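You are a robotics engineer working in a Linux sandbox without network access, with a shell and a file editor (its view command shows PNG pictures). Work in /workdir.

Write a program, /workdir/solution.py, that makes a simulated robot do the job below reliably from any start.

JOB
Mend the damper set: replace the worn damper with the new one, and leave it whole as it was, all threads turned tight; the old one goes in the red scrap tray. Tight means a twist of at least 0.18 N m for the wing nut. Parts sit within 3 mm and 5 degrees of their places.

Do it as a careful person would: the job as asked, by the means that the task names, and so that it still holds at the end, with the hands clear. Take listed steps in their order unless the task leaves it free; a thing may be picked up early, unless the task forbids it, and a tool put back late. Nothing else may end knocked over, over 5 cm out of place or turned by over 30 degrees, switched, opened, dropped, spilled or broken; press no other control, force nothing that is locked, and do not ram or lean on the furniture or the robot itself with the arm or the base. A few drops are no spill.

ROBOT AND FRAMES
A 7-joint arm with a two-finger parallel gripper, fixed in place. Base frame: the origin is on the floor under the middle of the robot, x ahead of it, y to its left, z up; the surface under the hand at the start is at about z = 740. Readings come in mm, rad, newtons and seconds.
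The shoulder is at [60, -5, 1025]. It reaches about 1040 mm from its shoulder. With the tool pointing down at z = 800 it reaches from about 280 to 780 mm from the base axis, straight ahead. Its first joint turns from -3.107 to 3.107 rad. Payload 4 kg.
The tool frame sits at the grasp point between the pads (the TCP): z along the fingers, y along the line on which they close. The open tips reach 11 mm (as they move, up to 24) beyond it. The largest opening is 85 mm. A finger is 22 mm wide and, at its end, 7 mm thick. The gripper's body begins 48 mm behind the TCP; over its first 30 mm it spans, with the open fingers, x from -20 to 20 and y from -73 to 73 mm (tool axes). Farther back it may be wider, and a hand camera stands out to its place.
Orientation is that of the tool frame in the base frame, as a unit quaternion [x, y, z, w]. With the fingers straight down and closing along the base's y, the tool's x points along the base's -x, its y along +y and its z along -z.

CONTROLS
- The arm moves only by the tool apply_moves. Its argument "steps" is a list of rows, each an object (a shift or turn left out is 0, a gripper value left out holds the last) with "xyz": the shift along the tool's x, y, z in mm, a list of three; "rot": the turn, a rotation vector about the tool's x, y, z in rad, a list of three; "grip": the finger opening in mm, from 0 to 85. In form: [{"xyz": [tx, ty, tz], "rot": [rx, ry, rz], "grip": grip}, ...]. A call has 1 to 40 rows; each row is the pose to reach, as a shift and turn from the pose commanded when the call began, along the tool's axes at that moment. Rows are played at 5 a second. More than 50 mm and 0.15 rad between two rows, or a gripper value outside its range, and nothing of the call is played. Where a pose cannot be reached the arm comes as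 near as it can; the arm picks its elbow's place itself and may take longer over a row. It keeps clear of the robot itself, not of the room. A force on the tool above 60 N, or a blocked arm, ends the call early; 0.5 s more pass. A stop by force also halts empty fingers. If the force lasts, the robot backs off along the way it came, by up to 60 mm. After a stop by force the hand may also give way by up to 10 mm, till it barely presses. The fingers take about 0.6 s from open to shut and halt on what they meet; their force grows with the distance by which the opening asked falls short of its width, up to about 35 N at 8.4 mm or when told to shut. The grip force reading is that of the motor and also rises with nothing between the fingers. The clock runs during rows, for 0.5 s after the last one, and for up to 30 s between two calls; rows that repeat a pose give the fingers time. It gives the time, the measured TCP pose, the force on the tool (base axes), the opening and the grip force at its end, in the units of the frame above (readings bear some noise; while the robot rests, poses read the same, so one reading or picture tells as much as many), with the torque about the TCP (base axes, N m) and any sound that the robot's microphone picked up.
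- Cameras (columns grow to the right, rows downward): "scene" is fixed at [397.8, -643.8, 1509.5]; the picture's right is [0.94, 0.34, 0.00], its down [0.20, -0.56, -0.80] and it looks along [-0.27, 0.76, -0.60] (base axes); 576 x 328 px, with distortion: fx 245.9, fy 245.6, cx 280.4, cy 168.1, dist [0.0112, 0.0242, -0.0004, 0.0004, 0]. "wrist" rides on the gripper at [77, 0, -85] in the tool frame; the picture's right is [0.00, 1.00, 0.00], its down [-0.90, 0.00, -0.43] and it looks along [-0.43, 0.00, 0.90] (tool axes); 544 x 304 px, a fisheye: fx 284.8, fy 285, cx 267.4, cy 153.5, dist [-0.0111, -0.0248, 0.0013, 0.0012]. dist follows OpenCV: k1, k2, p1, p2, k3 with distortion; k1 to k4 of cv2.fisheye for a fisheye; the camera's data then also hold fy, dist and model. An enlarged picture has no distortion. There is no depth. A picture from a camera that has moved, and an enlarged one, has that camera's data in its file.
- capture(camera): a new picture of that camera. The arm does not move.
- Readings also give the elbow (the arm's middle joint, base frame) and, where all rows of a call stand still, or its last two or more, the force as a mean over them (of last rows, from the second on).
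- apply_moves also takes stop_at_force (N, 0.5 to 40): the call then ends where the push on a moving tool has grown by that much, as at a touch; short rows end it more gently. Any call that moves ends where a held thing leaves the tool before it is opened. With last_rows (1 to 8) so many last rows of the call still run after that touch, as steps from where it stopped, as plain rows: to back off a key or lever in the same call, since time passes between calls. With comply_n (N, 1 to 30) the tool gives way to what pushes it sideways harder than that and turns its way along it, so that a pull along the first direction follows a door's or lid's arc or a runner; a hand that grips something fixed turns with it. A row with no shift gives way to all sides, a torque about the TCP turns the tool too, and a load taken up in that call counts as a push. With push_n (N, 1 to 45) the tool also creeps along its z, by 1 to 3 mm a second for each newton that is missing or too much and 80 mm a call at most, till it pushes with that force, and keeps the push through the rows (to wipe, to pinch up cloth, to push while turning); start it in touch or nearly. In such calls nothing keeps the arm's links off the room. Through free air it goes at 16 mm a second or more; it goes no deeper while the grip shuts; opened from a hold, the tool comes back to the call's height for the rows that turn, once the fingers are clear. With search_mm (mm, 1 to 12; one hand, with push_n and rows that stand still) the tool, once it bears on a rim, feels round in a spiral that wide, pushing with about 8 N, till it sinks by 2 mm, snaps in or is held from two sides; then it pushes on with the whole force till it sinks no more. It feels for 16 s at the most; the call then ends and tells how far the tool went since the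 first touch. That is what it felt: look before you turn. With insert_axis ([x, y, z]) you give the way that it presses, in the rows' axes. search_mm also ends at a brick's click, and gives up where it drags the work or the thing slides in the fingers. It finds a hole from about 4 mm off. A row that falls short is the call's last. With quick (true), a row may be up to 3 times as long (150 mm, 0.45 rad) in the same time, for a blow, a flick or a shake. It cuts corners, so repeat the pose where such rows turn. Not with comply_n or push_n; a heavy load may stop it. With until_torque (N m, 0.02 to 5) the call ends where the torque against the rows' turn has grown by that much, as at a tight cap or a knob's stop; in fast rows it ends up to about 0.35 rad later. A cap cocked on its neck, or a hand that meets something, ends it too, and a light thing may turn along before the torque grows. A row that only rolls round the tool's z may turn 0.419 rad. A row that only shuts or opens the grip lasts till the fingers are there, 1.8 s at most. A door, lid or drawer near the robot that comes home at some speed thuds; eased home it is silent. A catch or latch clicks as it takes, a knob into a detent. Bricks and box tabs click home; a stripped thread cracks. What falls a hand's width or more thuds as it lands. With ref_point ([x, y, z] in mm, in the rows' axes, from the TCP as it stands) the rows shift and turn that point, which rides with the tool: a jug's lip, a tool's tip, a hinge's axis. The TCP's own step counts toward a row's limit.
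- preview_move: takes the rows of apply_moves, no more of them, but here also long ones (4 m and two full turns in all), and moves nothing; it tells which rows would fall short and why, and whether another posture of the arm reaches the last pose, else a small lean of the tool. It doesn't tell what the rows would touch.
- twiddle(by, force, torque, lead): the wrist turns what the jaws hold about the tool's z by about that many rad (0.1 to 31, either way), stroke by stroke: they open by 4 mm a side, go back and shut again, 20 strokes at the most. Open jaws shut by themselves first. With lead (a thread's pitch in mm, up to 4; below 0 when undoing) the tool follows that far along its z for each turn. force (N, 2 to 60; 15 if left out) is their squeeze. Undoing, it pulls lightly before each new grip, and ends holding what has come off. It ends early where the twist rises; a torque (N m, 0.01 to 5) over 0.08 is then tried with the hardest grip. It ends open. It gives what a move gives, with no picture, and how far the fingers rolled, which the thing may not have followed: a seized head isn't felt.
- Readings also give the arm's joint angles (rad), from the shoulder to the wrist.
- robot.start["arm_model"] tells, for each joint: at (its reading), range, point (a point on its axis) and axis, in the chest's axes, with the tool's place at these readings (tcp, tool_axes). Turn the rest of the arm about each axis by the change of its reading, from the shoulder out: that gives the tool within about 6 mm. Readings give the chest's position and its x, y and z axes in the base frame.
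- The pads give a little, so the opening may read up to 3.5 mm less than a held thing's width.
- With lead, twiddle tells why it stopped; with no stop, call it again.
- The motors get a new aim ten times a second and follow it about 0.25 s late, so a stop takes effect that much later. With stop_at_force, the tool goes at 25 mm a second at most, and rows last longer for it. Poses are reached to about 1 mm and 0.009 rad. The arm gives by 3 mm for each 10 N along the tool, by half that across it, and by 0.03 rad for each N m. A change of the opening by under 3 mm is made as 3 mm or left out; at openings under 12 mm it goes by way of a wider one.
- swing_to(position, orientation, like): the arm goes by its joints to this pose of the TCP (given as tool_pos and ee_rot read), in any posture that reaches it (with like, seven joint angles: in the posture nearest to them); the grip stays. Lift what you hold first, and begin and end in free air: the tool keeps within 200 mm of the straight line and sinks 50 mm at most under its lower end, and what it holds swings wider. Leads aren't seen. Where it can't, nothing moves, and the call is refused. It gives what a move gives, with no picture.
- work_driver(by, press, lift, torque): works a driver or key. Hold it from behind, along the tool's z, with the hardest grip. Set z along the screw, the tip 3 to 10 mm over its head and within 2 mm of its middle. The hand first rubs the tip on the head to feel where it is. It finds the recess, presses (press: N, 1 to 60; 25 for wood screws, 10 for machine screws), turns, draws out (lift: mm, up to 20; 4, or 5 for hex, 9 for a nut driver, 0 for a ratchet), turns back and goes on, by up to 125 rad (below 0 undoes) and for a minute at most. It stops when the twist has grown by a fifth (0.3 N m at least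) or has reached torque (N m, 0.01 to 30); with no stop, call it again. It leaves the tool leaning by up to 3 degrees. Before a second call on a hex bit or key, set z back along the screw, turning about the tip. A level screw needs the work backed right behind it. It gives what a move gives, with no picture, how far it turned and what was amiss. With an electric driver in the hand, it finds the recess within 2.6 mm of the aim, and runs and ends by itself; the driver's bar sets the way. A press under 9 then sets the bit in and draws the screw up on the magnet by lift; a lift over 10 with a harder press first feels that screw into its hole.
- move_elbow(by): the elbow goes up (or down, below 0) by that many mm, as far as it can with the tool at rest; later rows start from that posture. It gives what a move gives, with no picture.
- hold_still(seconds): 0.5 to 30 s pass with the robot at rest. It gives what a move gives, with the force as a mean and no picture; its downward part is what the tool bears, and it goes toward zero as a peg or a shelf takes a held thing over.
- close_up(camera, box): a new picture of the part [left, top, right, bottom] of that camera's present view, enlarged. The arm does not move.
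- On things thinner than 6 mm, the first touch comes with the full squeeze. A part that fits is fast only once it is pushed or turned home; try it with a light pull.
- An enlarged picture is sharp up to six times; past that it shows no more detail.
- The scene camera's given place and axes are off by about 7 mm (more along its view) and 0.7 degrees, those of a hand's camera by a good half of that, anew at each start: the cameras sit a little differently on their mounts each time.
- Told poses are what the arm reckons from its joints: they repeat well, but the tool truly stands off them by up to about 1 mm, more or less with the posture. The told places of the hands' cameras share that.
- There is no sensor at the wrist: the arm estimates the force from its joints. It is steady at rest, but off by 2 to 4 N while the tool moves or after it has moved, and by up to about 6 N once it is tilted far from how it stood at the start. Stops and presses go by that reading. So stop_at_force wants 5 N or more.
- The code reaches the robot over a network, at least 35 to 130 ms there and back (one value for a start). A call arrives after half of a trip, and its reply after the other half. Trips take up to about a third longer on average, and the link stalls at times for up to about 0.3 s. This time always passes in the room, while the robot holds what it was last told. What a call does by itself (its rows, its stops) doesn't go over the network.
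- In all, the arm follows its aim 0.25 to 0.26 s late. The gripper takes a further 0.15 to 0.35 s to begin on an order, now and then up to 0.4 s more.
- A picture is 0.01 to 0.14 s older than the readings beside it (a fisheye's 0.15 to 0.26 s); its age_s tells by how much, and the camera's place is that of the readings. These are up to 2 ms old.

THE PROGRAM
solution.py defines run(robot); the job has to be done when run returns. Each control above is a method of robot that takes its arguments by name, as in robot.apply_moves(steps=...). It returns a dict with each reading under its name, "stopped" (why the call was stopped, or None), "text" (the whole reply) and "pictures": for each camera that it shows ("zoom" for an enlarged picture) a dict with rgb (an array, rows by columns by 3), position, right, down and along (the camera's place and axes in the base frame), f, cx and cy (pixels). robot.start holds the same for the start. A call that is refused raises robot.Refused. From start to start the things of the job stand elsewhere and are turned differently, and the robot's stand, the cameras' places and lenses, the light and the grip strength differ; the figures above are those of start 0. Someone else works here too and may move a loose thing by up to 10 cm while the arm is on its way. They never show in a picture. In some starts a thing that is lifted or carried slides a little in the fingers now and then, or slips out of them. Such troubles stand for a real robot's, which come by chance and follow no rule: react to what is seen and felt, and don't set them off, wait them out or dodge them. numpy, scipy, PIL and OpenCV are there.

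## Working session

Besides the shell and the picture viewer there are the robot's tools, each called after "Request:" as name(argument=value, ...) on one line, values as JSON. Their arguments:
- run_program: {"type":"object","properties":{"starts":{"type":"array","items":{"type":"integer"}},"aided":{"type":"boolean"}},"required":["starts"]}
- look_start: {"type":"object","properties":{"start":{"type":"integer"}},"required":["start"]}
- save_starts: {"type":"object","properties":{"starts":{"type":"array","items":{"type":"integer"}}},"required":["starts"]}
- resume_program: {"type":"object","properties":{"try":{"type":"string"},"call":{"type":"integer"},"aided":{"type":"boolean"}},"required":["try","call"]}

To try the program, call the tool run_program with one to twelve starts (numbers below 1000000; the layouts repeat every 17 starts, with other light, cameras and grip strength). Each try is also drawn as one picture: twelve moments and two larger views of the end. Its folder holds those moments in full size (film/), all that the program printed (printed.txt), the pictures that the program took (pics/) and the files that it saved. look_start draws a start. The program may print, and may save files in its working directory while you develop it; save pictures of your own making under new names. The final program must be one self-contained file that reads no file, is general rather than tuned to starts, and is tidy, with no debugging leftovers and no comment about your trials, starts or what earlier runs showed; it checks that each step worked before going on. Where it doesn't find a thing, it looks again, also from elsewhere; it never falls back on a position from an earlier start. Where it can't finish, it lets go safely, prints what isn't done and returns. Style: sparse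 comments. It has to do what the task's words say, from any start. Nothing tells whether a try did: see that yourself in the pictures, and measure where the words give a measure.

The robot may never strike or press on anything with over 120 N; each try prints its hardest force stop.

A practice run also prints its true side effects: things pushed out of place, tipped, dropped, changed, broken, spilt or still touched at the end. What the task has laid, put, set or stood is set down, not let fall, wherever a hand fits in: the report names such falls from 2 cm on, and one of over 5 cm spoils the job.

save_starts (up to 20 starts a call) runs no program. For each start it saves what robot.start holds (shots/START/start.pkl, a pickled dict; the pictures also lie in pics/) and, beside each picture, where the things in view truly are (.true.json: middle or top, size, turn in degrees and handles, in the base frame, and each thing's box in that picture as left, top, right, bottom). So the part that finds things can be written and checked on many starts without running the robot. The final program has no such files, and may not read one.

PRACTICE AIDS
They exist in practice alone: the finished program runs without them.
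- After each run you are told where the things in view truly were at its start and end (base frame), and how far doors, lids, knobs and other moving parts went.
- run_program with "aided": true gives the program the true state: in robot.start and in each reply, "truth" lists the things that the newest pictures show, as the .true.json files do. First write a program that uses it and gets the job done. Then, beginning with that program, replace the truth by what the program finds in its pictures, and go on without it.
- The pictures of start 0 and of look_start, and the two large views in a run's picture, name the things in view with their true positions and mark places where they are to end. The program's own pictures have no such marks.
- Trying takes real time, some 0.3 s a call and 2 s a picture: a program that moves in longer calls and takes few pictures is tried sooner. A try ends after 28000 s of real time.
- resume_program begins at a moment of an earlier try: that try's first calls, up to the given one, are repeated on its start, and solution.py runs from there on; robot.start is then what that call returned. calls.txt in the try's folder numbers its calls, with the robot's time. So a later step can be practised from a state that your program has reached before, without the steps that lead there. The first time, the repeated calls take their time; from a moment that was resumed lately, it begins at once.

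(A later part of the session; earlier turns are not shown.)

```bash
cd /workdir; cat src/e_find.py src/f_arm.py
```

```text
# ---------------------------------------------------------------- finding things

def within(x, y, x0=-1.0, y0=-1.0):
    return lambda u, v: (u < x) & (v < y) & (u > x0) & (v > y0)


def border(x, y, width):
    return lambda u, v: (u < x + width) & (v < y + width) & ((u > x) | (v > y))


# How a thing looks from above: its height, its size, the cell for the search, and (colour, weight, region).
SET_LOOK = 60, 180, 6, [("gold", 0.4, within(102, 104, 77)), ("gold", -0.4, within(25, 100)), ("other", 0.3, within(90, 115)),
                        ("green", 0.3, border(112, 140, 24)), ("gold", -0.5, border(125, 150, 24)),
                        ("red", -0.5, within(90, 115))]
TRAY_LOOK = 18, 115, 4, [("red", 1, within(62, 72)), ("red", -1, border(67, 77, 10))]
FELT_LOOK = 15, 38, 1.5, [("white", 1, within(25, 4, 9)), ("white", -0.7, within(5.5, 4)), ("white", -1, border(29, 11, 6)),
                          ("other", -0.3, border(29, 24, 6))]


def scan(shot, look, centre, half, count=1):
    """The places round a centre that best show a look, as (score, pose); half a turn is not told apart."""
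    height, size, cell, pattern = look
    span, near = np.arange(-half - size, half + size, cell), np.arange(-int(size / cell), int(size / cell) + 1) * cell
    points = lattice(centre[0] + span, centre[1] + span, [TABLE + height]).reshape(len(span), -1, 3)
    uv, seen = shot.project(points), shot.sees(points)
    layers = {name: np.float32(lookup(shot.paint[name], uv) * seen) for name, _, _ in pattern}
    yaws = np.linspace(0, PI, int(1.5 * size / cell), endpoint=False)
    best, turned = np.full(seen.shape, -1.0), np.zeros(seen.shape)
    for yaw in yaws:
        u, v = abs(lattice(near, near) @ turn(yaw * EZ)[:2, :2]).T.reshape(2, len(near), -1)
        kernels = dict.fromkeys(layers, 0)
        for name, weight, region in pattern:
            kernels[name] += weight * region(u, v) / region(u, v).sum()
        score = sum(cv2.filter2D(layers[name], -1, kernels[name], borderType=cv2.BORDER_CONSTANT) for name in layers)
        turned[score > best] = yaw
        best = np.maximum(best, score)
    best[norm(points[..., :2] - centre[:2]) > half] = -1
    places = []
    for _ in range(count):
        i = np.unravel_index(best.argmax(), best.shape)
        places.append((best[i], level(*points[i][:2], turned[i], height)))
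        best[norm(points - points[i]) < 0.6 * size] = -1
    return places


def resting(shape, R, place):
    """The pose in which a shape, turned by R, lies with its middle over a place."""
    corners = shape.corners @ R.T
    low, high = corners.min(0), corners.max(0)
    return place - vec(*(low + high)[:2] / 2, low[2]), R


def lying(pitch, roll=0.0, yaw=0.0):
    """A damper's axes: at pitch 0 the wire lies under the head, at PI it lies on top."""
    return turn(yaw * EZ) @ turn((PI / 2 + pitch) * EX) @ turn(roll * EZ)


def on_ray(shot, point, z):
    return point + (shot.eye - point) * (z - point[2]) / (shot.eye[2] - point[2])


def damper_guesses(shot, felts):
    for flip in (0, PI):
        for pitch, roll in ((0, 0), (0, 0.38), (0, -0.38), (0.73, 0), (PI / 2, 0), (PI, 0)):
            R = turn(flip * EZ) @ felts[1] @ lying(pitch, roll)
            middle = put(resting(DAMPER, R, TABLE * EZ), -10.5 * EZ)
            yield on_ray(shot, felts[0], middle[2] + 3) - 3 * EZ + 10.5 * R[:, 2], R


def best_fit(shots, shape, guesses, spread, reach, others=()):
    """Fits each guess roughly, the best few finely, and returns the best pose with its agreement."""
    rough = [fit(shots, shape, guess, spread, (reach, 0.6 * reach, 0.35 * reach), others) for guess in guesses]
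    rough.sort(key=lambda result: -result[1])
    fine = [fit(shots, shape, pose, spread, (0.4 * reach, 1.2, 0.8, 0.5), others) for pose, _ in rough[:3]]
    return max(fine, key=lambda result: result[1])


def place_camera(shots, shape, pose, spread):
    """Fits the shape in each shot alone, then finds the camera's mount and the pose that agree with all."""
    guesses = [pose] + [(pose[0] + shift, pose[1]) for shift in lattice([-8, 8], [-8, 8], [0])]
    found = [best_fit([shot], shape, guesses, (8, 8, 8, 0.015, 0.015, 0.02), 10) for shot in shots]
    corners, prior = lattice([-100, 100], [-110, 110], [10, 100]), np.r_[spread, MOUNT_SPREAD]
    seen = [(shot, shot.project(put(alone, corners)), ramp(score, 0.3, 0.5)) for shot, (alone, score) in zip(shots, found)]

    def residual(x):
        points, mount = put(nudge(pose, x * prior), corners), (x * prior)[6:]
        return np.concatenate([x] + [weight * (shot.project(points, mount) - uv).ravel() for shot, uv, weight in seen])

    x = least_squares(residual, np.zeros(len(prior)), loss="soft_l1").x * prior
    shots[0].mount[:] = x[6:]
    return nudge(pose, x)


def square(centre, half):
    return centre + lattice([-half, half], [-half, half], [0])


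def bare(shots, points, shaded=False):
    """Which points lie over bare table. Dark green may be a glossy wall, so there the space above must be empty too."""
    columns = (points * [1, 1, 0])[:, None] + np.outer(TABLE + np.arange(0, 91, 7), EZ)
    free = np.zeros(len(points), bool)
    for shot in shots:
        uv = shot.project(columns)
        green = (lookup(shot.green, uv) > 0.8) & shot.inside(uv)
        free |= green[:, 0] & ((lookup(shot.lit, uv[:, 0]) > 0.8) | green.all(1) | shaded)
    return free


def covered(shot, things):
    """The pixels on and round the (shape, pose) things."""
    mask = np.zeros(shot.rgb.shape[:2], np.uint8)
    for shape, pose in things:
        uv = shot.project(put(pose, shape.points))
        if shot.inside(uv).any():
            cv2.fillConvexPoly(mask, cv2.convexHull(np.int32(uv[shot.inside(uv, -30)] + 0.5)), 1)
    return cv2.dilate(mask, None, iterations=2) > 0


def changes(old, new, gone, present):
    """How surely each pixel shows something new, by two pictures from one place; NaN where there is no telling."""
    points = put(new.camera(), lattice([-150, 0, 150], [-100, 0, 100], [330]))
    shift = cv2.estimateAffine2D(old.project(points), new.project(points))[0]
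    was = cv2.warpAffine(old.logs, shift, new.logs.shape[1::-1], borderMode=cv2.BORDER_REPLICATE)
    now = new.logs - np.median(new.logs - was, (0, 1))
    step = now - np.clip(now, (cv2.erode(was, None) + was) / 2, (cv2.dilate(was, None) + was) / 2)
    sure = ramp(norm(cv2.medianBlur(step, 3) * [1, 0.8, 0.22]), 0.035, 0.1)
    sure[covered(new, [thing for thing in gone if on_table(*thing)])] = 1
    sure[covered(new, [thing for thing in gone if not on_table(*thing)] + present)] = np.nan
    return np.float32(np.where(new.paint["green"] > 0.9, 0, sure))


def on_table(shape, pose):
    return put(pose, shape.corners)[:, 2].min() < TABLE + 3.2 and put(pose, shape.middle)[2] < TABLE + 25


def presence(views, blocker, points):
    """How surely something new stands at each point, by the (shot, changes) views that have it in sight."""
    votes = np.array([np.where(shot.inside(uv := shot.project(points)), lookup(image, uv), np.nan) for shot, image in views])
    likely, back = np.nansum(votes, 0) > 0.8, inverse(blocker[1])
    for row, (shot, _) in zip(votes, views):
        hidden = ~shot.sees(points[likely]) | blocker[0].hides(put(back, shot.eye), put(back, points[likely]))
        row[likely] = np.where(hidden, np.nan, row[likely])
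    return np.nansum(votes, 0) / (np.isfinite(votes).sum(0) + 0.6) * likely


def lumps(shape, sense, bench, last, count=5):
    """Places on the bench where most is new within the shape's size; those near its last place are favoured."""
    axes = np.arange(-400, 190, 4.0), np.arange(-480, 480, 4.0), np.arange(3, 140, 4.0)
    cells = put(bench, lattice(*axes))
    volume = np.concatenate([sense(part) for part in np.array_split(cells, 6)]).reshape([len(axis) for axis in axes])
    mass = ndimage.gaussian_filter(ramp(volume, 0.45, 0.85), shape.body.std(0).max() / 6, mode="constant").ravel()
    mass *= 0.5 ** (norm((cells - last)[:, :2]) / 150)
    for _ in range(count):
        yield (middle := cells[mass.argmax()])
        mass[norm((cells - middle)[:, :2]) < 0.6 * shape.radius + 12] = 0


def likely_poses(shape, sense, centre, count=60):
    """Poses near a centre in which the shape fills what is new and little else, the best first, and the best merit."""
    rng = np.random.default_rng(0)
    cell, half = 1.2 + shape.radius / 50, 1.4 * shape.radius + 22
    axes = [np.arange(c - half, c + half, cell) for c in centre[:2]] + [np.arange(TABLE, TABLE + 170, cell)]
    cells = lattice(*axes)
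    volume = sense(cells)
    grid = np.pad(volume.reshape([len(axis) for axis in axes]), 1)
    probes = np.vstack([shape.body[:80], rng.choice(shape.points, 40), shape.scatter(3.5, 7)[:90]]) - shape.middle

    def merit(p, turned):
        points = p[:, None] + probes @ turned.inv().as_matrix()
        values = grid[tuple(np.int32(np.clip((points - cells[0]) / cell + 1.5, 0, np.array(grid.shape) - 1)).T)]
        return values[:120].mean(0) - 0.6 * values[120:].mean(0) - ramp(norm((p - centre)[:, :2]), 0.4 * half, half)

    odds = volume ** 6 * np.exp(-(norm((cells - centre)[:, :2]) / shape.radius) ** 2) + 1e-12
    p, turned = cells[rng.choice(len(cells), 1500, p=odds / odds.sum())], Rotation.random(1500, random_state=1)
    best = merit(p, turned)
    for size in np.geomspace(1, 0.1, 140):
        steps = size * rng.normal(size=(2, len(p), 3)) * rng.random((2, len(p), 1)) ** 2
        q, tried = p + 0.5 * shape.radius * steps[0], Rotation.from_rotvec(0.8 * steps[1]) * turned
        better = (score := merit(q, tried)) > best
        p[better], turned[better], best[better] = q[better], tried[better], score[better]
    kept = []
    for i in np.argsort(-best):
        if len(kept) < count and all(norm(p[i] - p[k]) > 5 or (turned[i].inv() * turned[k]).magnitude() > 0.4 for k in kept):
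            kept.append(i)
    return [(p[i] - turned[i].apply(shape.middle), turned[i].as_matrix()) for i in kept], best.max()


def any_fit(shots, shape, guesses, others):
    """Fits a shape that may lie any way up, and tries the poses that look much like the best one."""
    spread = np.r_[4, 4, 4, np.full(3, 6 / shape.radius)]
    long, across = np.eye(3)[np.argsort(-shape.body.std(0))[:2]]
    best = best_fit(shots, shape, guesses, spread, 5, others)
    for _ in range(3):
        twins = [swivel(swivel(best[0], shape.middle, roll * long), shape.middle, flip * across)
                 for roll, flip in lattice(np.arange(12) * PI / 6, [0, PI])]
        twins += [chain(best[0], (shift * long, np.eye(3))) for shift in np.linspace(-0.3, 0.3, 13) * shape.radius]
        last, best = best, max(best, best_fit(shots, shape, twins, spread, 5, others), key=lambda result: result[1])
        if best[1] < last[1] + 0.03:
            break
    return best


# ---------------------------------------------------------------- the arm

TALL = 105.0  # the height over the table at which the hand travels


class Kinematics:
    """The arm as two links with a ball wrist and the elbow up."""

    def __init__(self, start):
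        model = start["arm_model"]
        chest = vec(*start["chest position"]), np.array(start["chest axes"], float).T
        points = put(chest, np.array(model["point"]))
        self.shoulder = vec(*points[0][:2], points[1][2])
        self.upper, self.fore = norm(points[3] - points[1]), norm(points[5] - points[3])
        self.hand = norm(put(chest, vec(*model["tcp"])) - points[5])
        self.reach = self.upper + self.fore - 4.5
        self.limits = np.array(model["range"])[:, 1]
        self.axes = list(zip(points, np.array(model["axis"]) @ chest[1].T, model["at"]))
        self.tool = chain(chest, (vec(*model["tcp"]), np.array(model["tool_axes"], float).T))

    def forward(self, joints):
        pose = self.tool
        for (point, axis, at), q in zip(self.axes[::-1], joints[::-1]):
            R = turn(axis * (q - at))
            pose = chain((point - R @ point, R), pose)
        return pose

    def wrist(self, pose):
        return pose[0] - self.hand * pose[1][:, 2]

    def stretch(self, pose):
        return norm(self.wrist(pose) - self.shoulder)

    def bearing(self, pose):
        return heading(pose[0] - self.shoulder)

    def twist(self, pose):
        """The hand's turn from where its camera faces away from the shoulder."""
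        return wrap(heading(pose[1][:, 1]) + PI / 2 - self.bearing(pose))

    def posture(self, pose):
        way, a, b = self.wrist(pose) - self.shoulder, self.upper, self.fore
        d = np.clip(norm(way), a - b + 1, a + b - 1)
        lean = np.arctan2(norm(way[:2]), way[2]) - np.arccos((a * a + d * d - b * b) / (2 * a * d))
        bend = np.arccos((d * d - a * a - b * b) / (2 * a * b))
        M = (turn(heading(way) * EZ) @ turn((lean + bend) * EY)).T @ pose[1]
        return vec(heading(way), lean, 0, bend, -heading(M[:, 2]), np.arccos(M[2, 2]), heading(M[2]))

    def ease(self, pose):
        """The least margin, about in rad, to a joint's end or a singular posture; below 0 the pose will not do."""
        q, slack = self.posture(pose), self.reach - self.stretch(pose)
        return min((self.limits - 0.08 - abs(q)).min(), q[1] - 0.1, q[5] - 0.2, 2.3 - abs(q[4]), slack / 100)


class Arm:
    def __init__(self, robot):
        self.robot = robot
        self.model = Kinematics(robot.start)
        self.mount, self.table = np.zeros(7), None
        self.held, self.load = None, np.zeros((0, 3))
        self.hills = []
        self.read(robot.start)
        self.aim = self.pose

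    def read(self, reply):
        self.pose = vec(*reply["tool_pos"]), Rotation.from_quat(reply["ee_rot"]).as_matrix()
        self.joints = vec(*reply["joint angles"])
        self.opening = reply["opening"]
        self.force, self.torque = vec(*reply["ft_force"]), vec(*reply["wrist_torque"])
        self.stopped = reply["stopped"]

    @property
    def lag(self):
        """How much higher the tool stands than it was told to."""
        return self.pose[0][2] - self.aim[0][2]

    def check_hold(self):
        if self.held and (self.opening < self.held - 4.5 or "left the" in (self.stopped or "")):
            self.held, self.load = None, self.load[:0]
            raise Trouble("a part slipped out of the fingers")

    def play(self, poses, **options):
        """Goes through the poses. Returns False where a force, a torque or the arm's reach ended the way."""
        for first in range(0, len(poses), 40):
            back, part = inverse(self.aim), poses[first:first + 40]
            rows = [chain(back, pose) for pose in part]
            self.read(self.robot.apply_moves(steps=[{"xyz": p.tolist(), "rot": rotvec(R).tolist()} for p, R in rows],
                                             **options))
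            short = norm(self.pose[0] - part[-1][0]) > 8 or norm(rotvec(self.pose[1] @ part[-1][1].T)) > 0.06
            self.aim = self.pose if self.stopped or short else part[-1]
            self.check_hold()
            if self.stopped or short:
                return False
        return True

    def line(self, goal, step=20.0, **options):
        return self.play(stepwise(self.aim, goal, step, 0.12), **options)

    def rise(self, by, step=15.0, **options):
        return self.line(self.lifted(self.aim, self.aim[0][2] + by) if by > 0 else raised(self.aim, by), step, **options)

    def lower(self, goal, step=2.0):
        """Goes down to the goal or to a touch, and returns how much of the way is left."""
        for _ in range(4):
            if self.line(goal, step, stop_at_force=6) and self.lag < 1.5:
                return 0.0
            touch = self.aim = self.pose
            if touch[0][2] - goal[0][2] < 2:
                break
            self.rise(-2, 1.0)
            if self.lag > 1.2:
                self.line(touch)
                break
        return self.pose[0][2] - goal[0][2]

    def spin(self, angle, rise=0.0, step=0.4, **options):
        """Rolls the hand about its own axis; a positive angle is counter-clockwise from above."""
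        n = min(int(abs(angle) / step) + 1, 40)
        rows = [{"xyz": [0, 0, -rise * k / n], "rot": [0, 0, -angle * k / n]} for k in range(1, n + 1)]
        start, goal = self.aim, chain(self.aim, (-rise * EZ, turn(-angle * EZ)))
        self.read(self.robot.apply_moves(steps=rows, **options))
        turned = angle / 2 + wrap(heading(self.pose[1][:, 0]) - heading(start[1][:, 0]) - angle / 2)
        whole = not self.stopped and abs(turned - angle) < 0.1
        self.aim = goal if whole else chain(start, (-rise * turned / angle * EZ, turn(-turned * EZ)))
        self.check_hold()
        return angle if whole else turned

    def arc(self, start, goal):
        """Poses on a way round the shoulder that keeps the last joint within its range."""
        model = self.model
        ends = []
        for p, R in (start, goal):
            bearing, twist = model.bearing((p, R)), model.twist((p, R))
            lean = rotvec(turn(-(bearing + twist) * EZ) @ R @ pointing(0).T)
            ends.append(np.r_[bearing, twist, norm((p - model.shoulder)[:2]), p[2], lean])
        change = ends[1] - ends[0]
        length = norm(vec(change[0] * max(ends[0][2], ends[1][2]), change[2], change[3]))
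        n = int(max(length / (25 if self.held else 35), (abs(change[0] + change[1]) + norm(change[4:])) / 0.135)) + 1
        poses = []
        for k in range(1, n):
            bearing, twist, radius, z, *lean = ends[0] + change * k / n
            p = vec(*model.shoulder[:2], z) + radius * vec(np.cos(bearing), np.sin(bearing), 0)
            poses.append((p, turn((bearing + twist) * EZ) @ turn(lean) @ pointing(0)))
        return [start] + poses + [goal]

    def shortfall(self, pose, floor):
        """How far the hand and its load lie under the height that is safe for travel."""
        points = put(pose, np.vstack([hand_points(round(self.opening)), self.load]))
        safe = np.interp(norm((points - pose[0])[:, :2]), [65, 100], [floor, max(floor, TALL)])
        for frame, half, height in self.hills:
            over = (abs(put(inverse(frame), points)[:, :2]) < half).all(1)
            safe[over] = np.maximum(safe[over], height)
        return (TABLE + safe - points[:, 2]).max()

    def lifted(self, pose, z):
        """The pose raised to z, and drawn in as far as the arm's reach demands."""
        pose = raised(pose, max(z - pose[0][2], 0))
        way = self.model.wrist(pose) - self.model.shoulder
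        room = np.sqrt(max(self.model.reach ** 2 - way[2] ** 2, 0))
        return pose[0] - unit(way * [1, 1, 0]) * max(norm(way[:2]) - room, 0), pose[1]

    def go(self, goal, floor=TALL):
        """Moves through free air: straight up, across at a safe height, and straight down."""
        way = self.arc(self.aim, goal)
        lacks = [self.shortfall(pose, floor) for pose in way]
        height = max((pose[0][2] + lack for pose, lack in zip(way, lacks) if lack > 0), default=0)
        way = [self.lifted(pose, height) for pose in way]
        if way[0][0][2] > self.aim[0][2] + 1 and not self.line(way[0]):
            raise Trouble("the way up is barred")
        self.raise_elbow()
        smooth = self.joints[5] > 0.1 and all(self.model.ease(pose) > -0.08 for pose in way[3:-1])
        if not (smooth and self.play([pose for a, b in zip(way, way[1:]) for pose in stepwise(a, b, 45, 0.145)])):
            if smooth and self.stopped:
                raise Trouble("the hand met something on its way")
            self.swing(goal)
        self.raise_elbow()
        if self.joints[5] < 0:
            self.swing(goal)
        if norm(self.aim[0] - goal[0]) > 0.1 and not self.line(goal):
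            raise Trouble("the way down is barred")
        self.settle(goal, 1.2, 1)

    def swing(self, goal):
        """Goes by the joints, in short hops, to a pose well over the goal."""
        for floor in (200, 260, 320):
            start, end = (self.lifted(pose, pose[0][2] + self.shortfall(pose, floor)) for pose in (self.aim, goal))
            self.line(start)
            target = self.model.posture(end)
            hops = np.linspace(self.joints, target, int(abs(target - self.joints).max() / 0.7) + 2)[1:]
            if all(self.shortfall(self.model.forward(joints), 170) < 0 for joints in hops[:-1]):
                break
        for joints in hops:
            p, R = self.model.forward(joints)
            with suppress(self.robot.Refused):  # the next hop may do instead
                self.read(self.robot.swing_to(position=p.tolist(), like=joints.tolist(),
                                              orientation=Rotation.from_matrix(R).as_quat().tolist()))
                self.aim = self.pose
                self.check_hold()
                if norm(self.pose[0] - p) > 10:
                    raise Trouble("the hand met something on its way")
        if norm(self.pose[0] - p) > 10 or norm(rotvec(self.pose[1] @ R.T)) > 0.1:
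            raise Trouble("the arm finds no way")
        self.line(end)

    def settle(self, goal, tolerance=0.3, tries=4):
        """Works off what the arm's friction leaves of the way to the goal."""
        for _ in range(tries):
            if max(norm(self.pose[0] - goal[0]), 100 * norm(rotvec(self.pose[1] @ goal[1].T))) < tolerance:
                break
            self.aim = self.pose
            self.line(goal)
        self.aim = goal

    def raise_elbow(self):
        if abs(self.joints[2]) > 0.55:
            with suppress(self.robot.Refused):
                self.read(self.robot.move_elbow(by=300))
                self.check_hold()

    def grip(self, opening):
        self.held, self.load = None, self.load[:0]
        self.read(self.robot.apply_moves(steps=[{"grip": float(opening)}]))
        return self.opening

    def rest(self):
        self.read(self.robot.hold_still(seconds=0.5))
        self.check_hold()

    def snap(self, points=None):
        """A picture from the hand: whole, or enlarged round the given points."""
        self.rest()
        if points is None:
            picture = self.lens = self.robot.capture(camera="wrist")["pictures"]["wrist"]
        else:
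            whole = Shot(self.lens, self.pose[0], self.opening, self.mount, self.table)
            whole.tool = self.pose
            uv = np.clip(whole.project(points), 0, whole.size - 1)
            half = np.clip(np.ptp(uv, axis=0).max() / 2, 45, 150)
            middle = np.clip((uv.min(0) + uv.max(0)) / 2, half, whole.size - half)
            box = [int(v) for v in np.r_[middle - half, middle + half]]
            picture = self.robot.close_up(camera="wrist", box=box)["pictures"]["zoom"]
        return Shot(picture, self.pose[0], self.opening, self.mount, self.table)

    def view(self, target, distance, yaw, tilt=0.0):
        """Points the hand camera at the target from about that side, as the arm's reach allows."""
        across = unit(np.cross(target - self.model.shoulder, EZ))
        for swerve in (0, 0.5, -0.5, 1, -1, 2, -2):
            for lean in (0, 0.2, -0.2, 0.4, -0.4):
                R = turn(lean * across) @ pointing(yaw + swerve, tilt)
                pose = target - R @ (CAMERA_PLACE + distance * CAMERA_AXES[:, 2]), R
                while self.shortfall(pose, 70) > 0:
                    pose = chain(pose, (-10 * CAMERA_AXES[:, 2], np.eye(3)))
                if self.model.ease(pose) > 0.1:
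                    return self.go(pose, 70)
        raise Trouble("a place cannot be looked at")
```

```bash
cd /workdir; cat src/g_parts.py src/h_bench.py
```

```text
# ---------------------------------------------------------------- the loose parts

PLAY = 12.0  # how much wider than a part the fingers open
NUT_GRIP = 26.0
ASKEW = lattice([-6, 0, 6], [-0.14, 0, 0.14], [-0.22, -0.11, 0, 0.11, 0.22])


def pinch_grasp(pose, point, axis, width, approach, depth, askew=(0, 0, 0)):
    """The tool pose, clear of the table, that pinches a part; askew is a shift, a lean and a turn of the fingers."""
    R = pose[1] @ np.array([np.cross(axis, approach), axis, approach]).T @ turn(vec(askew[1], 0, askew[2]))
    grasp = put(pose, point) + R @ vec(askew[0], 0, depth - tip_reach(width)), R
    hand = np.vstack([hand_points(round(width)), hand_points(round(width + PLAY))])
    return raised(grasp, max(0, TABLE + 1.4 - put(grasp, hand[hand[:, 2] > 0])[:, 2].min()))


def end_grasp(pose, angle, flip=-1, depth=9):
    """Takes a damper by its ends; at angle 0 from over its head, below 0 from the wire's side."""
    return pinch_grasp(pose, np.zeros(3), flip * EX, 54, vec(0, -np.sin(angle), -np.cos(angle)), depth)


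def nut_grasp(pose, flip=0.0):
    """Takes a nut by its hub, with the pads along its wings."""
    return pose[0] + NUT_GRIP * EZ, pointing(heading(pose[1][:, 0]) + flip)


def rail_grasp(pose, side=1):
    """Takes the rail off its middle, so that the camera has one of the holes in view."""
    return put(pose, vec(0, 38 * side, 26)), pointing(heading(side * pose[1][:, 1]))


class Part:
    """A loose part. Each kind lists its pinches as (cost, point, closing axis, width), the ways up in which it can be
    laid down as (cost, axes), and its stages: the ways up in which it then lies, each with the grasp that follows."""

    angles, depths, leans, overlap = np.arange(-1.12, 1.13, 0.07), (9, 5), (0,), 1.5
    near, clearance, length, headings, stages = vec(-190, 0, 0), 50, 0, 32, ()

    def __init__(self):
        self.pose = None   # where it was last seen or left
        self.grip = None   # its pose in the tool's frame while it is held
        self.spot = None   # the free place chosen for it
        self.astray = False

    def on_pads(self, grasp, point, axis, width):
        x, _, z = put(chain(inverse(grasp), self.pose), point + np.outer([width / 2, -width / 2], axis)).T
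        return grasp[1][2, 2] < -0.42 and abs(x.mean()) < 9.5 and z.max() < tip_reach(width) - self.overlap

    def lets_in(self, grasp, opening):
        """Whether the open fingers come down round the part without touching it."""
        points = put(chain(inverse(grasp), self.pose), self.shape.points)
        return all(fingers(round(opening)).gap(points - dz * grasp[1][2]).min() > 0.5 for dz in (0, 8, 16))

    def grasps(self, askews):
        """The ways to pinch the part as it lies, as (cost, grasp, width); it is cheap to bring it nearer to its use."""
        up = self.pose[1][2]
        for cost, point, axis, width in self.pinches:
            down = unit(axis * (axis @ up) - up)
            for angle, flip, depth in lattice(self.angles, [1, -1], self.depths) if abs(axis @ up) < 0.7 else ():
                for askew in askews:
                    grasp = pinch_grasp(self.pose, point, flip * axis, width, turn(angle * axis) @ down, depth, askew)
                    if self.on_pads(grasp, point, axis, width):
                        grip = chain(inverse(grasp), self.pose)
                        effort = grasp[1][2, 2] + 0.05 * put(grip, point)[2] + norm(askew * [0.04, 2, 2])
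                        yield cost + effort + self.ways_up(grip, width, 3)[0][0], grasp, width

    def ways_up(self, grip, width, drop):
        """The rests that the hand allows, the best first, as (cost, axes, how high the part hangs when the hand is down)."""
        as_held = pointing(0) @ grip[1]
        rests = self.rests + [(8, turn((PI / 2 - heading(as_held[:, 1])) * EZ) @ as_held)]
        ups = np.array([axes[2] for _, axes in rests]).T
        local = np.vstack([hand_points(round(width)), hand_points(round(width) + 8)])
        hand = put(inverse(grip), local) @ ups - 0.045 * (tip_reach(width) - local[:, 2:])
        hangs = ((self.shape.corners @ ups).min(0) - hand.min(0)).clip(0)
        costs = [cost for cost, _ in rests] + 0.2 * hangs + grip[1][2] @ ups
        return [(costs[i], rests[i][1], hangs[i]) for i in np.argsort(costs) if hangs[i] < drop or i == len(self.rests)]

    def orient(self, pose, shots):
        return pose


class Damper(Part):
    name, shape, width, opening = "worn damper", DAMPER, 54.0, 66.0
    pinches = [(0, np.zeros(3), EX, 54.0), *((1.5, vec(x, 0, -3.1), EZ, 28.0) for x in (-12, 0, 12)),
               *((1.5, vec(x, 0, 2), EY, 11.4) for x in (-17, 17))]
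    rests = [(cost, lying(pitch)) for cost, pitch in ((0, 0), (0, 0.71), (0, PI), (0.3, 0.35), (0.5, 2.8), (0.5, 3.5), (0.8, 3.65))]


class NewDamper(Damper):
    """It has to lie with its wire on top before it can be taken from over its head."""

    name, near, clearance = "new damper", vec(-230, -100, 0), 90
    rests = [(cost, lying(pitch)) for cost, pitch in ((0, PI), (0.2, 2.8), (0.4, 2.5), (0.5, 3.5), (0.8, 3.65), (3, 0.71), (5, 0))]
    stages = (lying(0.71), partial(end_grasp, angle=PI, flip=1)), (lying(PI), partial(end_grasp, angle=-0.55))

    def ready_grasps(self):
        grasps = (end_grasp(self.pose, angle, -1, depth) for angle, depth in lattice(np.arange(-0.5, -0.75, -0.05), self.depths))
        return [grasp for grasp in grasps if self.on_pads(grasp, *self.pinches[0][1:])]


class Nut(Part):
    name, shape, width, opening = "wing nut", NUT, 14.0, 44.0
    leans, overlap = (0, -0.17, 0.17, -0.34, 0.34), -0.5
    pinches = [(0, 13.4 * EZ, EX, 31.6), (0.3, 5 * EZ, EY, 14.0), *((1, vec(x, 0, 13.4), EY, 3.1) for x in (-19, 19))]
    rests = [(0, np.eye(3)), *((3 * tilt, turn(tilt * vec(np.cos(a), np.sin(a), 0)))
                               for tilt, a in lattice([0.25, 0.5], np.arange(8) * PI / 4)),
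             *((4, turn(tilt * EX)) for tilt in (-2.12, 2.12)),
             *((5.5, turn(tilt * EX) @ turn(roll * EZ)) for tilt, roll in lattice([-PI / 2, PI / 2], [-0.34, 0.34]))]
    stages = (np.eye(3), nut_grasp),

    def ready_grasps(self):
        return [nut_grasp(self.pose, flip) for flip in (0, PI) if self.pose[1][2, 2] > 0.99]


class Rail(Part):
    """It is rolled a face at a time, by a grasp that leans one way and is laid down leaning the other."""

    name, shape, width, opening, side = "rail", RAIL, 18.0, 40.0, 1
    angles, depths, leans, overlap, length, headings = np.arange(-0.45, 0.5, 0.15), (5, -1), (0, -0.3, 0.3), -4.5, 240, 2
    pinches = [(abs(abs(y) - 38) / 50, vec(0, y, 8), axis, width)
               for y in (-70, -38, 0, 38, 70) for axis, width in ((EX, 17.8), (EZ, 16.0))]
    rests = [(1.5 * roll + (roll > 0.7) + (roll > 2.2), turn(way * roll * EY))
             for roll, way in lattice([0, 0.3, 0.4, 0.5, 0.6, PI / 2, 1.8, 1.9, 2.0, 2.08, 2.16, PI], [-1, 1])]
    stages = (np.eye(3), rail_grasp),

    def ready_grasps(self):
        return [rail_grasp(self.pose, side) for side in (self.side, -self.side) if self.pose[1][2, 2] > 0.99]

    def orient(self, pose, shots):
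        """Its edges look the same upside down and end for end; the felt and its last pose tell which it is."""
        points = np.vstack([lattice([-5, 0, 5], np.arange(-80, 81, 8), [0]), lattice([-8, 8], np.arange(-80, 81, 8), [1.5])])

        def felt(guess):
            seen = [(shot, put(guess, points[~RAIL.hides(put(inverse(guess), shot.eye), points)])) for shot in shots]
            return sum((shot.colour("felt", spots[shot.sees(spots)]) - 0.3).sum() for shot, spots in seen)

        pose = max(pose, swivel(pose, 10.05 * EZ, PI * EY), key=felt)
        return swivel(pose, 0 * EZ, PI * EZ) if pose[1][:, 1] @ self.pose[1][:, 1] < 0 else pose


# ---------------------------------------------------------------- the bench

RASH = 50.0  # the burden of a pose in which the hand may meet something that has not been made out
PLAN = np.arange(-600, 300, 5), np.arange(-650, 600, 5)


class Bench:
    """Knows where the set and the loose parts are, and where there is room."""

    def __init__(self, robot):
        self.arm = Arm(robot)
        self.slots, self.rail_on = tuple(range(len(SLOTS))), True
        self.nuts, self.rail, self.new, self.worn = [Nut(), Nut()], Rail(), NewDamper(), Damper()
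        self.holding, self.tray = None, None
        self.reserved, self.barred = np.zeros((0, 3)), []
        self.marks, self.trodden = [], KDTree(np.zeros((1, 2)))

    @property
    def model(self):
        return set_shape(self.slots, self.rail_on), self.frame

    @property
    def bulk(self):
        return bulk_shape(self.rail_on, tuple(nut.pose is None for nut in self.nuts)), self.frame

    def others(self, part):
        """The other loose parts whose places are known."""
        return [(other.shape, other.pose) for other in (*self.nuts, self.rail, self.new, self.worn)
                if other.pose and not other.astray and other not in (part, self.holding)]

    def note(self, part, pose):
        """Keeps where a part lies, and every place where one has lain."""
        part.pose, part.astray = pose, False
        self.marks.append((part.shape, pose))
        self.trodden = KDTree(np.vstack([put(pose, shape.body[:200])[:, :2] for shape, pose in self.marks]))

    def set_frame(self, frame):
        """The bench's frame is the set's, with x turned away from the robot."""
        self.frame = frame
        away = (frame[0] - self.arm.model.shoulder) @ frame[1][:, 0] > 0
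        self.ahead = heading(frame[1][:, 0]) + (0 if away else PI)
        self.bench = level(*frame[0][:2], self.ahead)
        behind = put(self.bench, 500 * EX), self.bench[1]  # where the leaflet stands
        self.arm.hills = [(frame, (125, 155), 148), (behind, (300, 290), 290)]

    def view(self, target, distance, side=0.0, tilt=0.42):
        """Points the camera at the target, with empty fingers opened out of its sight."""
        arm = self.arm
        if not self.holding and arm.opening < 80:
            arm.rise(max(arm.shortfall(arm.aim, 70), 0))
            arm.grip(85)
        arm.view(target, distance, self.ahead + side, tilt)

    def look_round(self, point, half, distance, more=()):
        """Enlarged pictures of a place from its two sides, and from more if asked."""
        facing = heading(self.arm.pose[1][:, 0]) - self.ahead
        first, last = sorted((PI / 2, -PI / 2), key=lambda side: abs(wrap(side - facing)))
        shots = []
        for side in (first, *more, last):
            self.view(point, distance, side, 0.05)
            shots.append(self.arm.snap(square(point, half)))
        return shots

    def search(self, look, least, last, first=()):
        """Yields likely places of a thing on the table: round its last pose, then all over the bench."""
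        places = [(last[0], 130), (last[0], 250)] if last else []
        spots = (*first, (-20, -210), (-230, -200), (-230, 50), (-20, 230), (-230, 280), (-230, -450), (130, 0))
        for place, half in places + [(put(self.bench, vec(x, y, 0)), 200) for x, y in dict.fromkeys(spots)]:
            place = vec(*place[:2], TABLE)
            for tilt in (0.42, 0.8):  # glare may spoil one view
                self.view(place, 130 + half, 0, tilt)
                shot = self.arm.snap(square(place, half) if half < 140 else None)
                yield from (pose for score, pose in scan(shot, look, place, 1.3 * half, 3)
                            if score > least - 0.1 * (tilt > 0.5) and put(inverse(self.bench), pose[0])[0] < 145)

    def hints(self, shot):
        _, tray = scan(shot, TRAY_LOOK, np.zeros(2), 900)[0]
        places = [(score + 0.2 * (150 < norm(pose[0] - tray[0]) < 420), pose)
                  for score, pose in scan(shot, SET_LOOK, np.zeros(2), 800, 3) if norm(pose[0][:2]) > 400]
        return [pose for score, pose in sorted(places, key=lambda place: -place[0]) if score > 0.55]

    def first_shots(self):
        arm, pictures = self.arm, self.arm.robot.start["pictures"]
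        wrist = arm.snap()
        arm.table, spot = wrist.table, arm.pose[0]
        yield Shot(pictures["scene"])
        yield wrist
        for twist in (0, 1.2, -1.2, 2.2, -2.2):
            arm.go((vec(*spot[:2], TABLE + 380), pointing(heading(spot) + twist, 0.8 if twist else 0.5)))
            yield arm.snap()

    def find_set(self):
        for shot in self.first_shots():
            for hint in self.hints(shot):
                if self.spot_set(hint):
                    return
        raise Trouble("the damper set is nowhere to be seen")

    def spot_set(self, hint):
        self.set_frame(hint)
        self.view(put(self.bench, -30 * EX), 440)
        whole = self.arm.snap()
        self.arm.table = whole.table = whole.table_colour()
        _, place = scan(whole, SET_LOOK, hint[0], 200)[0]
        guess = level(*place[0][:2], heading(place[1][:, 0]))
        shots = [self.arm.snap(square(guess[0] + 40 * EZ, 160))]
        spread = vec(15, 15, 4, 0.01, 0.01, 0.1)
        guess, _ = fit(shots, set_shape((), self.rail_on, False), guess, spread, (16, 12, 8, 5, 3))
        frame, score = max((fit(shots, self.model[0], (guess[0], turn(flip * EZ) @ guess[1]), spread / 3, (3, 2, 1.5, 1))
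                            for flip in (0, PI)), key=lambda result: result[1])
        if score > 0.35:
            self.set_frame(level(*frame[0][:2], heading(frame[1][:, 0])))
        return score > 0.35

    def calibrate(self):
        """Measures the set and the hand camera's mount together, from all sides."""
        shots = []
        for pose in ((270, 0, 0.1), (240, -PI / 2, 0.7), (260, -PI / 2, -0.15), (240, PI / 2, -0.1), (240, PI / 2, 0.6)):
            self.view(put(self.frame, 70 * EZ), *pose)
            shots.append(self.arm.snap(put(self.frame, lattice([-105, 105], [-130, 130], [70]))))
        frame, spread = self.frame, (8, 8, 0.6, 0.002, 0.002, 0.03)
        for _ in range(2):
            frame = level(*frame[0][:2], heading(frame[1][:, 0]))
            frame = place_camera(shots, set_shape(self.slots, self.rail_on, False), frame, spread)
            frame, score = fit(shots, self.model[0], frame, spread, (3, 2, 1.5, 1, 0.7, 0.5), calibrate=True)
        if score < 0.45:
            raise Trouble("the set cannot be measured")
        self.set_frame(frame)
        return shots

    def find_tray(self):
        for place in self.search(TRAY_LOOK, 0.6, None, [(-20, 230)]):
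            self.view(place[0], 330)
            shot = self.arm.snap()
            score, pose = scan(shot, TRAY_LOOK, place[0], 40)[0]
            if score > 0.7:
                self.tray = level(*pose[0][:2], heading(pose[1][:, 0]))
                return shot
        raise Trouble("the scrap tray is nowhere to be seen")

    def survey(self):
        """Pictures of the whole bench, always from the same places."""
        shots = []
        for x, y, z, *pose in ((0, 60, 40, 290, PI / 2, 0.3), (0, 0, 40, 290, 0, 0.1), (0, -60, 40, 290, -PI / 2, 0.3),
                               (-20, -190, 0, 330), (-190, -380, 0, 440), (-190, -60, 0, 440), (-190, 250, 0, 440),
                               (-20, 190, 0, 330)):
            self.view(put(self.bench, vec(x, y, z)), *pose)
            shots.append(self.arm.snap())
        return shots

    def draw_plan(self, shots):
        """Maps where the table is bare, and where its front edge runs."""
        local = lattice(*PLAN, [0])
        free = bare(shots, put(self.bench, local))
        self.plan = np.pad(free.reshape(len(PLAN[0]), -1), 1)
        self.front = np.percentile(local[free & (local[:, 0] < 0) & (abs(local[:, 1]) < 200), 0], 3)

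    def bare_on_plan(self, points):
        cells = (put(inverse(self.bench), points)[:, :2] - [PLAN[0][0], PLAN[1][0]]) / 5 + 1.5
        return self.plan[tuple(np.int32(cells.clip(0, np.array(self.plan.shape) - 1)).T)]

    def clear(self, shots, points):
        """Which points have nothing unknown under them, by these shots or, where they do not show it, by the plan."""
        feet, planned = points * [1, 1, 0] + TABLE * EZ, self.bare_on_plan(points)
        shaded = planned | (self.bulk[0].gap(put(inverse(self.frame), feet)) < 28)
        seen = np.any([shot.sees(feet, 6) for shot in shots], 0)
        return bare(shots, points, shaded) | planned & ~seen | (self.trodden.query(points[:, :2])[0] < 8)

    def burden(self, part, pose, opening, shots=()):
        """0 for an easy pose, more where the arm is cramped or tall things may be near, infinite where there is no room."""
        ease, wrist = self.arm.model.ease(pose), put(inverse(self.bench), self.arm.model.wrist(pose))
        local = hand_points(round(opening))
        points, margin = put(pose, local), 0.8 + 0.045 * (tip_reach(opening) - local[:, 2])
        height = points[:, 2] - TABLE
        if ease < 0.03 or (height < margin - 1).any() or abs(wrist[1] + 100) > 570 or wrist[0] > 160:
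            return np.inf
        if any(norm(p - pose[0]) < 15 and norm(rotvec(R @ pose[1].T)) < 0.3 for p, R in self.barred):
            return np.inf
        if any((shape.gap(put(inverse(frame), points)) < margin + 6).any() for shape, frame in self.others(part)):
            return np.inf
        unknown = (height < 110) & (put(inverse(self.bench), points)[:, 0] > self.front)
        for shape, frame in [self.bulk] + [(TRAY, self.tray)] * bool(self.tray):
            inner = put(inverse(frame), points)
            if (shape.gap(inner) < margin).any():
                return np.inf
            unknown &= shape.gap(inner * [1, 1, 0] + EZ) > 8
        unknown[unknown] = ~self.clear(shots, points[unknown])
        return RASH * (height[unknown] < 58).any() + unknown.sum() / 30 + 3 * max(0.35 - ease, 0)

    def yaws(self, part):
        return self.ahead + np.arange(part.headings) * 2 * PI / part.headings

    def next_burden(self, part, stage, yaw, spot):
        """The burden of taking a part again that has come to lie like this."""
        axes, grasp = stage
        return min(self.burden(part, raised(grasp(resting(part.shape, turn(yaw * EZ) @ axes, spot)), 2), part.opening), 3)

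    def spot_burden(self, part, spot):
        burdens = [np.array([self.next_burden(part, stage, yaw, spot) for yaw in self.yaws(part)]) for stage in part.stages]
        return sum((row + 0.15 * np.roll(row, len(row) // 2)).min() + 0.3 * row.mean() for row in burdens)

    def free_spot(self, part):
        """A bare place in front of the set, at an easy reach."""
        xs, ys = np.arange(-430, -40, 10), np.arange(-600, 510, 10)
        local = lattice(xs, ys, [0])
        cells = put(self.bench, local)
        radius = norm((cells - self.arm.model.shoulder)[:, :2])
        awkward = norm(local - part.near) / 4 + abs(radius - radius.clip(420, 590)) + 1e3 * (abs(local[:, 1] + 90) > 420)
        taken = np.vstack([self.reserved] + [put(pose, shape.body[:100]) for shape, pose in self.others(part)])
        untaken = norm(cells[:, None, :2] - taken[:, :2]).min(1, initial=99) > 10
        for _ in range(4):
            free = np.uint8(self.bare_on_plan(cells) & untaken).reshape(len(xs), -1)
            room = 10 * cv2.distanceTransform(np.pad(free, 1), cv2.DIST_L2, 5)[1:-1, 1:-1]
            cost = awkward + 5 * (part.clearance - cv2.erode(room, np.ones((1, part.length // 10 + 1))).ravel()).clip(0)
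            shortlist = [i for i in np.argsort(cost) if not (local[i] % 30).any()][:30]
            spot = cells[min(shortlist, key=lambda i: cost[i] + 200 * self.spot_burden(part, cells[i]))]
            if self.looks_bare(part, spot):
                return spot
            self.draw_plan(self.survey())
            untaken &= norm(cells - spot) > 20
        raise Trouble(f"there is no free place for the {part.name}")

    def looks_bare(self, part, spot):
        """Whether nothing but the part itself shows round a spot."""
        self.view(spot, 330)
        shot, half = self.arm.snap(), 40 + part.length / 2
        patch = spot + lattice(np.arange(-40, 41, 8), np.arange(-half, half + 1, 8), [0]) @ self.bench[1].T
        back = inverse(chain(self.arm.pose, part.grip) if part.grip else part.pose)
        patch = patch[~part.shape.hides(put(back, shot.eye), put(back, patch), 3 if part.grip else 12) & shot.sees(patch)]
        return bare([shot], patch, self.bare_on_plan(patch)).sum() >= 0.97 * len(patch)
```

```bash
cd /workdir; cat src/i_hands.py
```

```text
# ---------------------------------------------------------------- taking and laying down

class Handling(Bench):
    """Finds the loose parts, picks them up, turns them over and lays them down."""

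    def inspect(self, part, pose, more=()):
        radius = part.shape.radius
        return self.look_round(put(pose, part.shape.middle), 25 + 0.9 * radius, 165 + radius, more)

    def glance(self, part):
        shots = self.inspect(part, part.pose)
        pose, score = best_fit(shots, part.shape, [part.pose], (3, 3, 1, 0.02, 0.02, 0.1), 5, [self.model])
        return (pose, shots) if score > 0.55 else None

    def spy_felts(self, part):
        """Finds the new damper on the table by its white felts."""
        for place in self.search(FELT_LOOK, 0.52, part.pose):
            shots = self.look_round(place[0], 62, 230)
            score, felts, shot = max(((*scan(shot, FELT_LOOK, place[0], 25)[0], shot) for shot in shots), key=lambda seen: seen[0])
            if score > 0.35:
                pose, score = best_fit(shots, DAMPER, damper_guesses(shot, felts), (4, 4, 3, 0.15, 0.15, 0.15), 5, [self.bulk])
                if score > 0.45:
                    self.view(felts[0], 260)
                    return pose, shots + [self.arm.snap()]
        return None

    def locate(self, part):
        """Finds a part that may lie anywhere and any way up, by what has changed since the bench was first seen."""
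        gone = self.marks + [(RAIL, raised(self.frame, RAIL_SEAT))] * (not self.rail_on)
        shots, last = self.survey(), put(part.pose or self.frame, part.shape.middle)
        views = [(new, changes(old, new, gone, self.others(part))) for old, new in zip(self.before, shots)]
        blocker = set_shape(self.slots, self.rail_on, False), self.frame
        sense = partial(presence, views, blocker)
        with suppress(Trouble):
            self.find_tray()
        for centre in (*lumps(part.shape, sense, self.bench, last), last):
            guesses, merit = likely_poses(part.shape, sense, centre)
            if merit > 0.3:
                close = self.inspect(part, guesses[0], [0])
                pose, score = any_fit(close, part.shape, guesses, [blocker, *self.others(part)])
                if score > 0.53:
                    return pose, close + shots
        return None

    def find(self, part):
        """Looks for a part where it was left and all over the bench. Returns pictures of its surroundings."""
        ways = [self.spy_felts if part is self.new else self.glance, self.locate]
        for way in ways[::-1] if part.astray else ways:
            found = way(part)
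            if found:
                self.note(part, part.orient(*found))
                return found[1]
        raise Trouble(f"the {part.name} is nowhere to be seen")

    def reach_for(self, part, grasp, opening):
        """Takes a last look at the part from just over it, then brings the open fingers round it."""
        arm = self.arm
        arm.grip(opening)
        arm.go(arm.lifted(grasp, grasp[0][2] + 25))
        shot = arm.snap(put(part.pose, part.shape.corners))
        others = [(set_shape(self.slots, False), self.frame)] if part.shape is DAMPER else []
        pose, score = fit([shot], part.shape, part.pose, (2, 2, 0.3, 0.01, 0.01, 0.06), (4, 2.5, 1.5, 1, 0.6), others)
        if score < 0.35:
            raise Trouble(f"the {part.name} is not where it was")
        shift = turn(rotvec(pose[1] @ part.pose[1].T) * EZ)
        grasp = (grasp[0] - part.pose[0]) @ shift.T + vec(*pose[0][:2], part.pose[0][2]), shift @ grasp[1]
        part.pose = pose
        arm.line((vec(*grasp[0][:2], arm.aim[0][2]), grasp[1]))
        if arm.lower(grasp, 4.0) > 2:
            self.barred.append(grasp)
            raise Trouble(f"the fingers do not get round the {part.name}")
        arm.settle(grasp, 0.4, 2)

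    def close_on(self, part, width):
        arm = self.arm
        arm.grip(0)
        arm.rest()
        if not max(width - 3.6, 0.8) < arm.opening < 1.03 * width + 2:
            self.barred.append(arm.aim)
            arm.grip(width + PLAY)
            raise Trouble(f"the fingers miss the {part.name}")
        return arm.opening

    def hold(self, part, width):
        self.holding, self.arm.held, part.astray = part, width, False
        self.set_grip(part, chain(inverse(self.arm.pose), part.pose))

    def set_grip(self, part, grip):
        part.grip, self.arm.load = grip, put(grip, part.shape.corners)

    def take(self, part, grasp, width=None):
        self.reach_for(part, grasp, width + PLAY if width else part.opening)
        self.hold(part, self.close_on(part, width or part.width))

    def pick_up(self, part, shots):
        """Takes a part however it lies; in a tight place the grasp may be askew."""
        best = np.inf, None
        for askews in (lattice([0], part.leans, [0]), ASKEW):
            for cost, grasp, width in sorted(part.grasps(askews), key=lambda option: option[0]):
                if cost < best[0] and part.lets_in(grasp, width + PLAY):
                    best = cheapest([best, (cost + self.burden(part, grasp, width + PLAY, shots), (grasp, width))])
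            if best[0] < RASH - 5:
                break
        if best[0] == np.inf:
            raise Trouble(f"there is no room to take the {part.name}")
        self.take(part, *best[1])
        self.arm.rise(35)

    def look_in_hand(self, part, shot=None):
        """Measures how the part lies in the fingers, where it may have slid or turned; False if it cannot be seen."""
        arm = self.arm
        shots = [(shot or arm.snap(put(arm.pose, arm.load))).from_tool()]
        grip, score = fit(shots, part.shape, part.grip, (0.6, 0.6, 0.4, 0.015, 0.015, 0.015), (2, 1.2, 0.8, 0.5, 0.5))
        if score < 0.7:
            pivot = vec(0, 0, tip_reach(arm.opening) - 8)
            moves = np.vstack([lattice([-5, 0, 5], [0], [0, 5], [0], [-0.36, -0.18, -0.06, 0, 0.06, 0.18, 0.36], [0]),
                               np.outer([-0.45, -0.3, -0.15, 0.15, 0.3, 0.45], np.eye(6)[5])])
            slides = [chain(swivel((move[:3], np.eye(3)), pivot, move[3:]), part.grip) for move in moves]
            slid, better = best_fit(shots, part.shape, slides, (4, 1.2, 4, 0.07, 0.15, 0.07), 4)
            if better > score + 0.05:
                grip, score = slid, better
        if score > 0.35:
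            self.set_grip(part, grip)
        return score > 0.35

    def way_to_lay(self, part, place, shots=()):
        """The pose in which to lay the held part: the best way up that there is room for, and easy to take again."""
        arm = self.arm
        for _, axes, hang in part.ways_up(part.grip, arm.held, 8):
            stages, options = [stage for stage in part.stages if stage[0][2] @ axes[2] > 0.78], []
            for yaw in self.yaws(part):
                pose = raised(resting(part.shape, turn(yaw * EZ) @ axes, place), hang)
                tool = chain(pose, inverse(part.grip))
                cost = self.burden(part, raised(tool, 2), arm.held + PLAY, shots)
                cost += sum(self.next_burden(part, stage, yaw, place) for stage in stages)
                options.append((cost + 0.03 * abs(arm.model.twist(tool) - arm.model.twist(arm.aim)), pose))
            cost, pose = cheapest(options)
            if cost < RASH:
                return pose
        raise Trouble(f"the {part.name} cannot be laid down as it is held")

    def lay(self, part, place, shots=()):
        """Sets the held part down at a place, by touch, and lets go."""
        arm = self.arm
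        self.look_in_hand(part)
        pose = self.way_to_lay(part, place, shots)
        arm.go(raised(chain(pose, inverse(part.grip)), 26), 30 if norm(arm.pose[0] - place) < 100 else TALL)
        self.look_in_hand(part)
        goal = chain(pose, inverse(part.grip))
        arm.line(raised(goal, 24))
        if arm.lower(raised(goal, -6), 1.5) > 13:
            self.barred.append(goal)
            raise Trouble(f"something is in the way of the {part.name}")
        arm.rest()
        arm.aim = raised(arm.pose, 0.3)
        self.let_go(part, arm.held + PLAY)
        self.note(part, pose)
        arm.line(chain(arm.aim, (-14 * EZ, np.eye(3))), 5.0)
        arm.rise(20)

    def let_go(self, part, opening):
        """Opens the fingers; where the part then is has yet to be seen."""
        part.pose, part.grip, part.astray, self.holding = chain(self.arm.pose, part.grip), None, True, None
        self.arm.grip(opening)

    def put_down(self, part):
        spot, part.spot = part.spot, None
        spot = self.free_spot(part) if spot is None else spot
        self.lay(part, spot)
        part.spot = spot

    def lay_ready(self, part):
        """Turns a part over, a regrasp at a time, till it lies right for its use. Returns the grasp for that."""
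        for turns in range(7):
            shots = self.find(part)
            for grasp in part.ready_grasps():
                if self.burden(part, grasp, part.opening, shots) < (0.8 if turns < 3 else 3):
                    return grasp
            if part.spot is None or norm((part.spot - put(part.pose, part.shape.middle))[:2]) > 50 or turns > 3:
                part.spot = self.free_spot(part)
            self.pick_up(part, shots)
            self.put_down(part)
        raise Trouble(f"the {part.name} does not come to lie right")

    def fetch(self, part):
        self.take(part, self.lay_ready(part))
        part.spot = None
        self.arm.rise(30)

    def park(self, part):
        self.fetch(part)
        self.put_down(part)

    def free_hand(self):
        part = self.holding
        if part and self.arm.held:
            self.put_down(part)
        elif part:
            self.let_go(part, 15)

    def attempt(self, step, *args, tries=7):
        """Does a step, and begins it again with an empty hand where something went amiss."""
        for _ in range(tries):
            try:
                self.free_hand()
                return step(*args)
            except (Trouble, self.arm.robot.Refused) as trouble:
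                last = Trouble(trouble)
        raise last

    def withdraw(self):
        """Sets down whatever is still held, and takes the hand up out of the way."""
        arm = self.arm
        with suppress(Trouble):
            self.attempt(lambda: None, tries=2)
        with suppress(Trouble, arm.robot.Refused):
            if self.holding:
                arm.lower((arm.aim[0] * [1, 1, 0] + TABLE * EZ, arm.aim[1]), 4.0)
                self.let_go(self.holding, arm.opening + PLAY)
            arm.rise(max(arm.shortfall(arm.aim, 200), 0))
```

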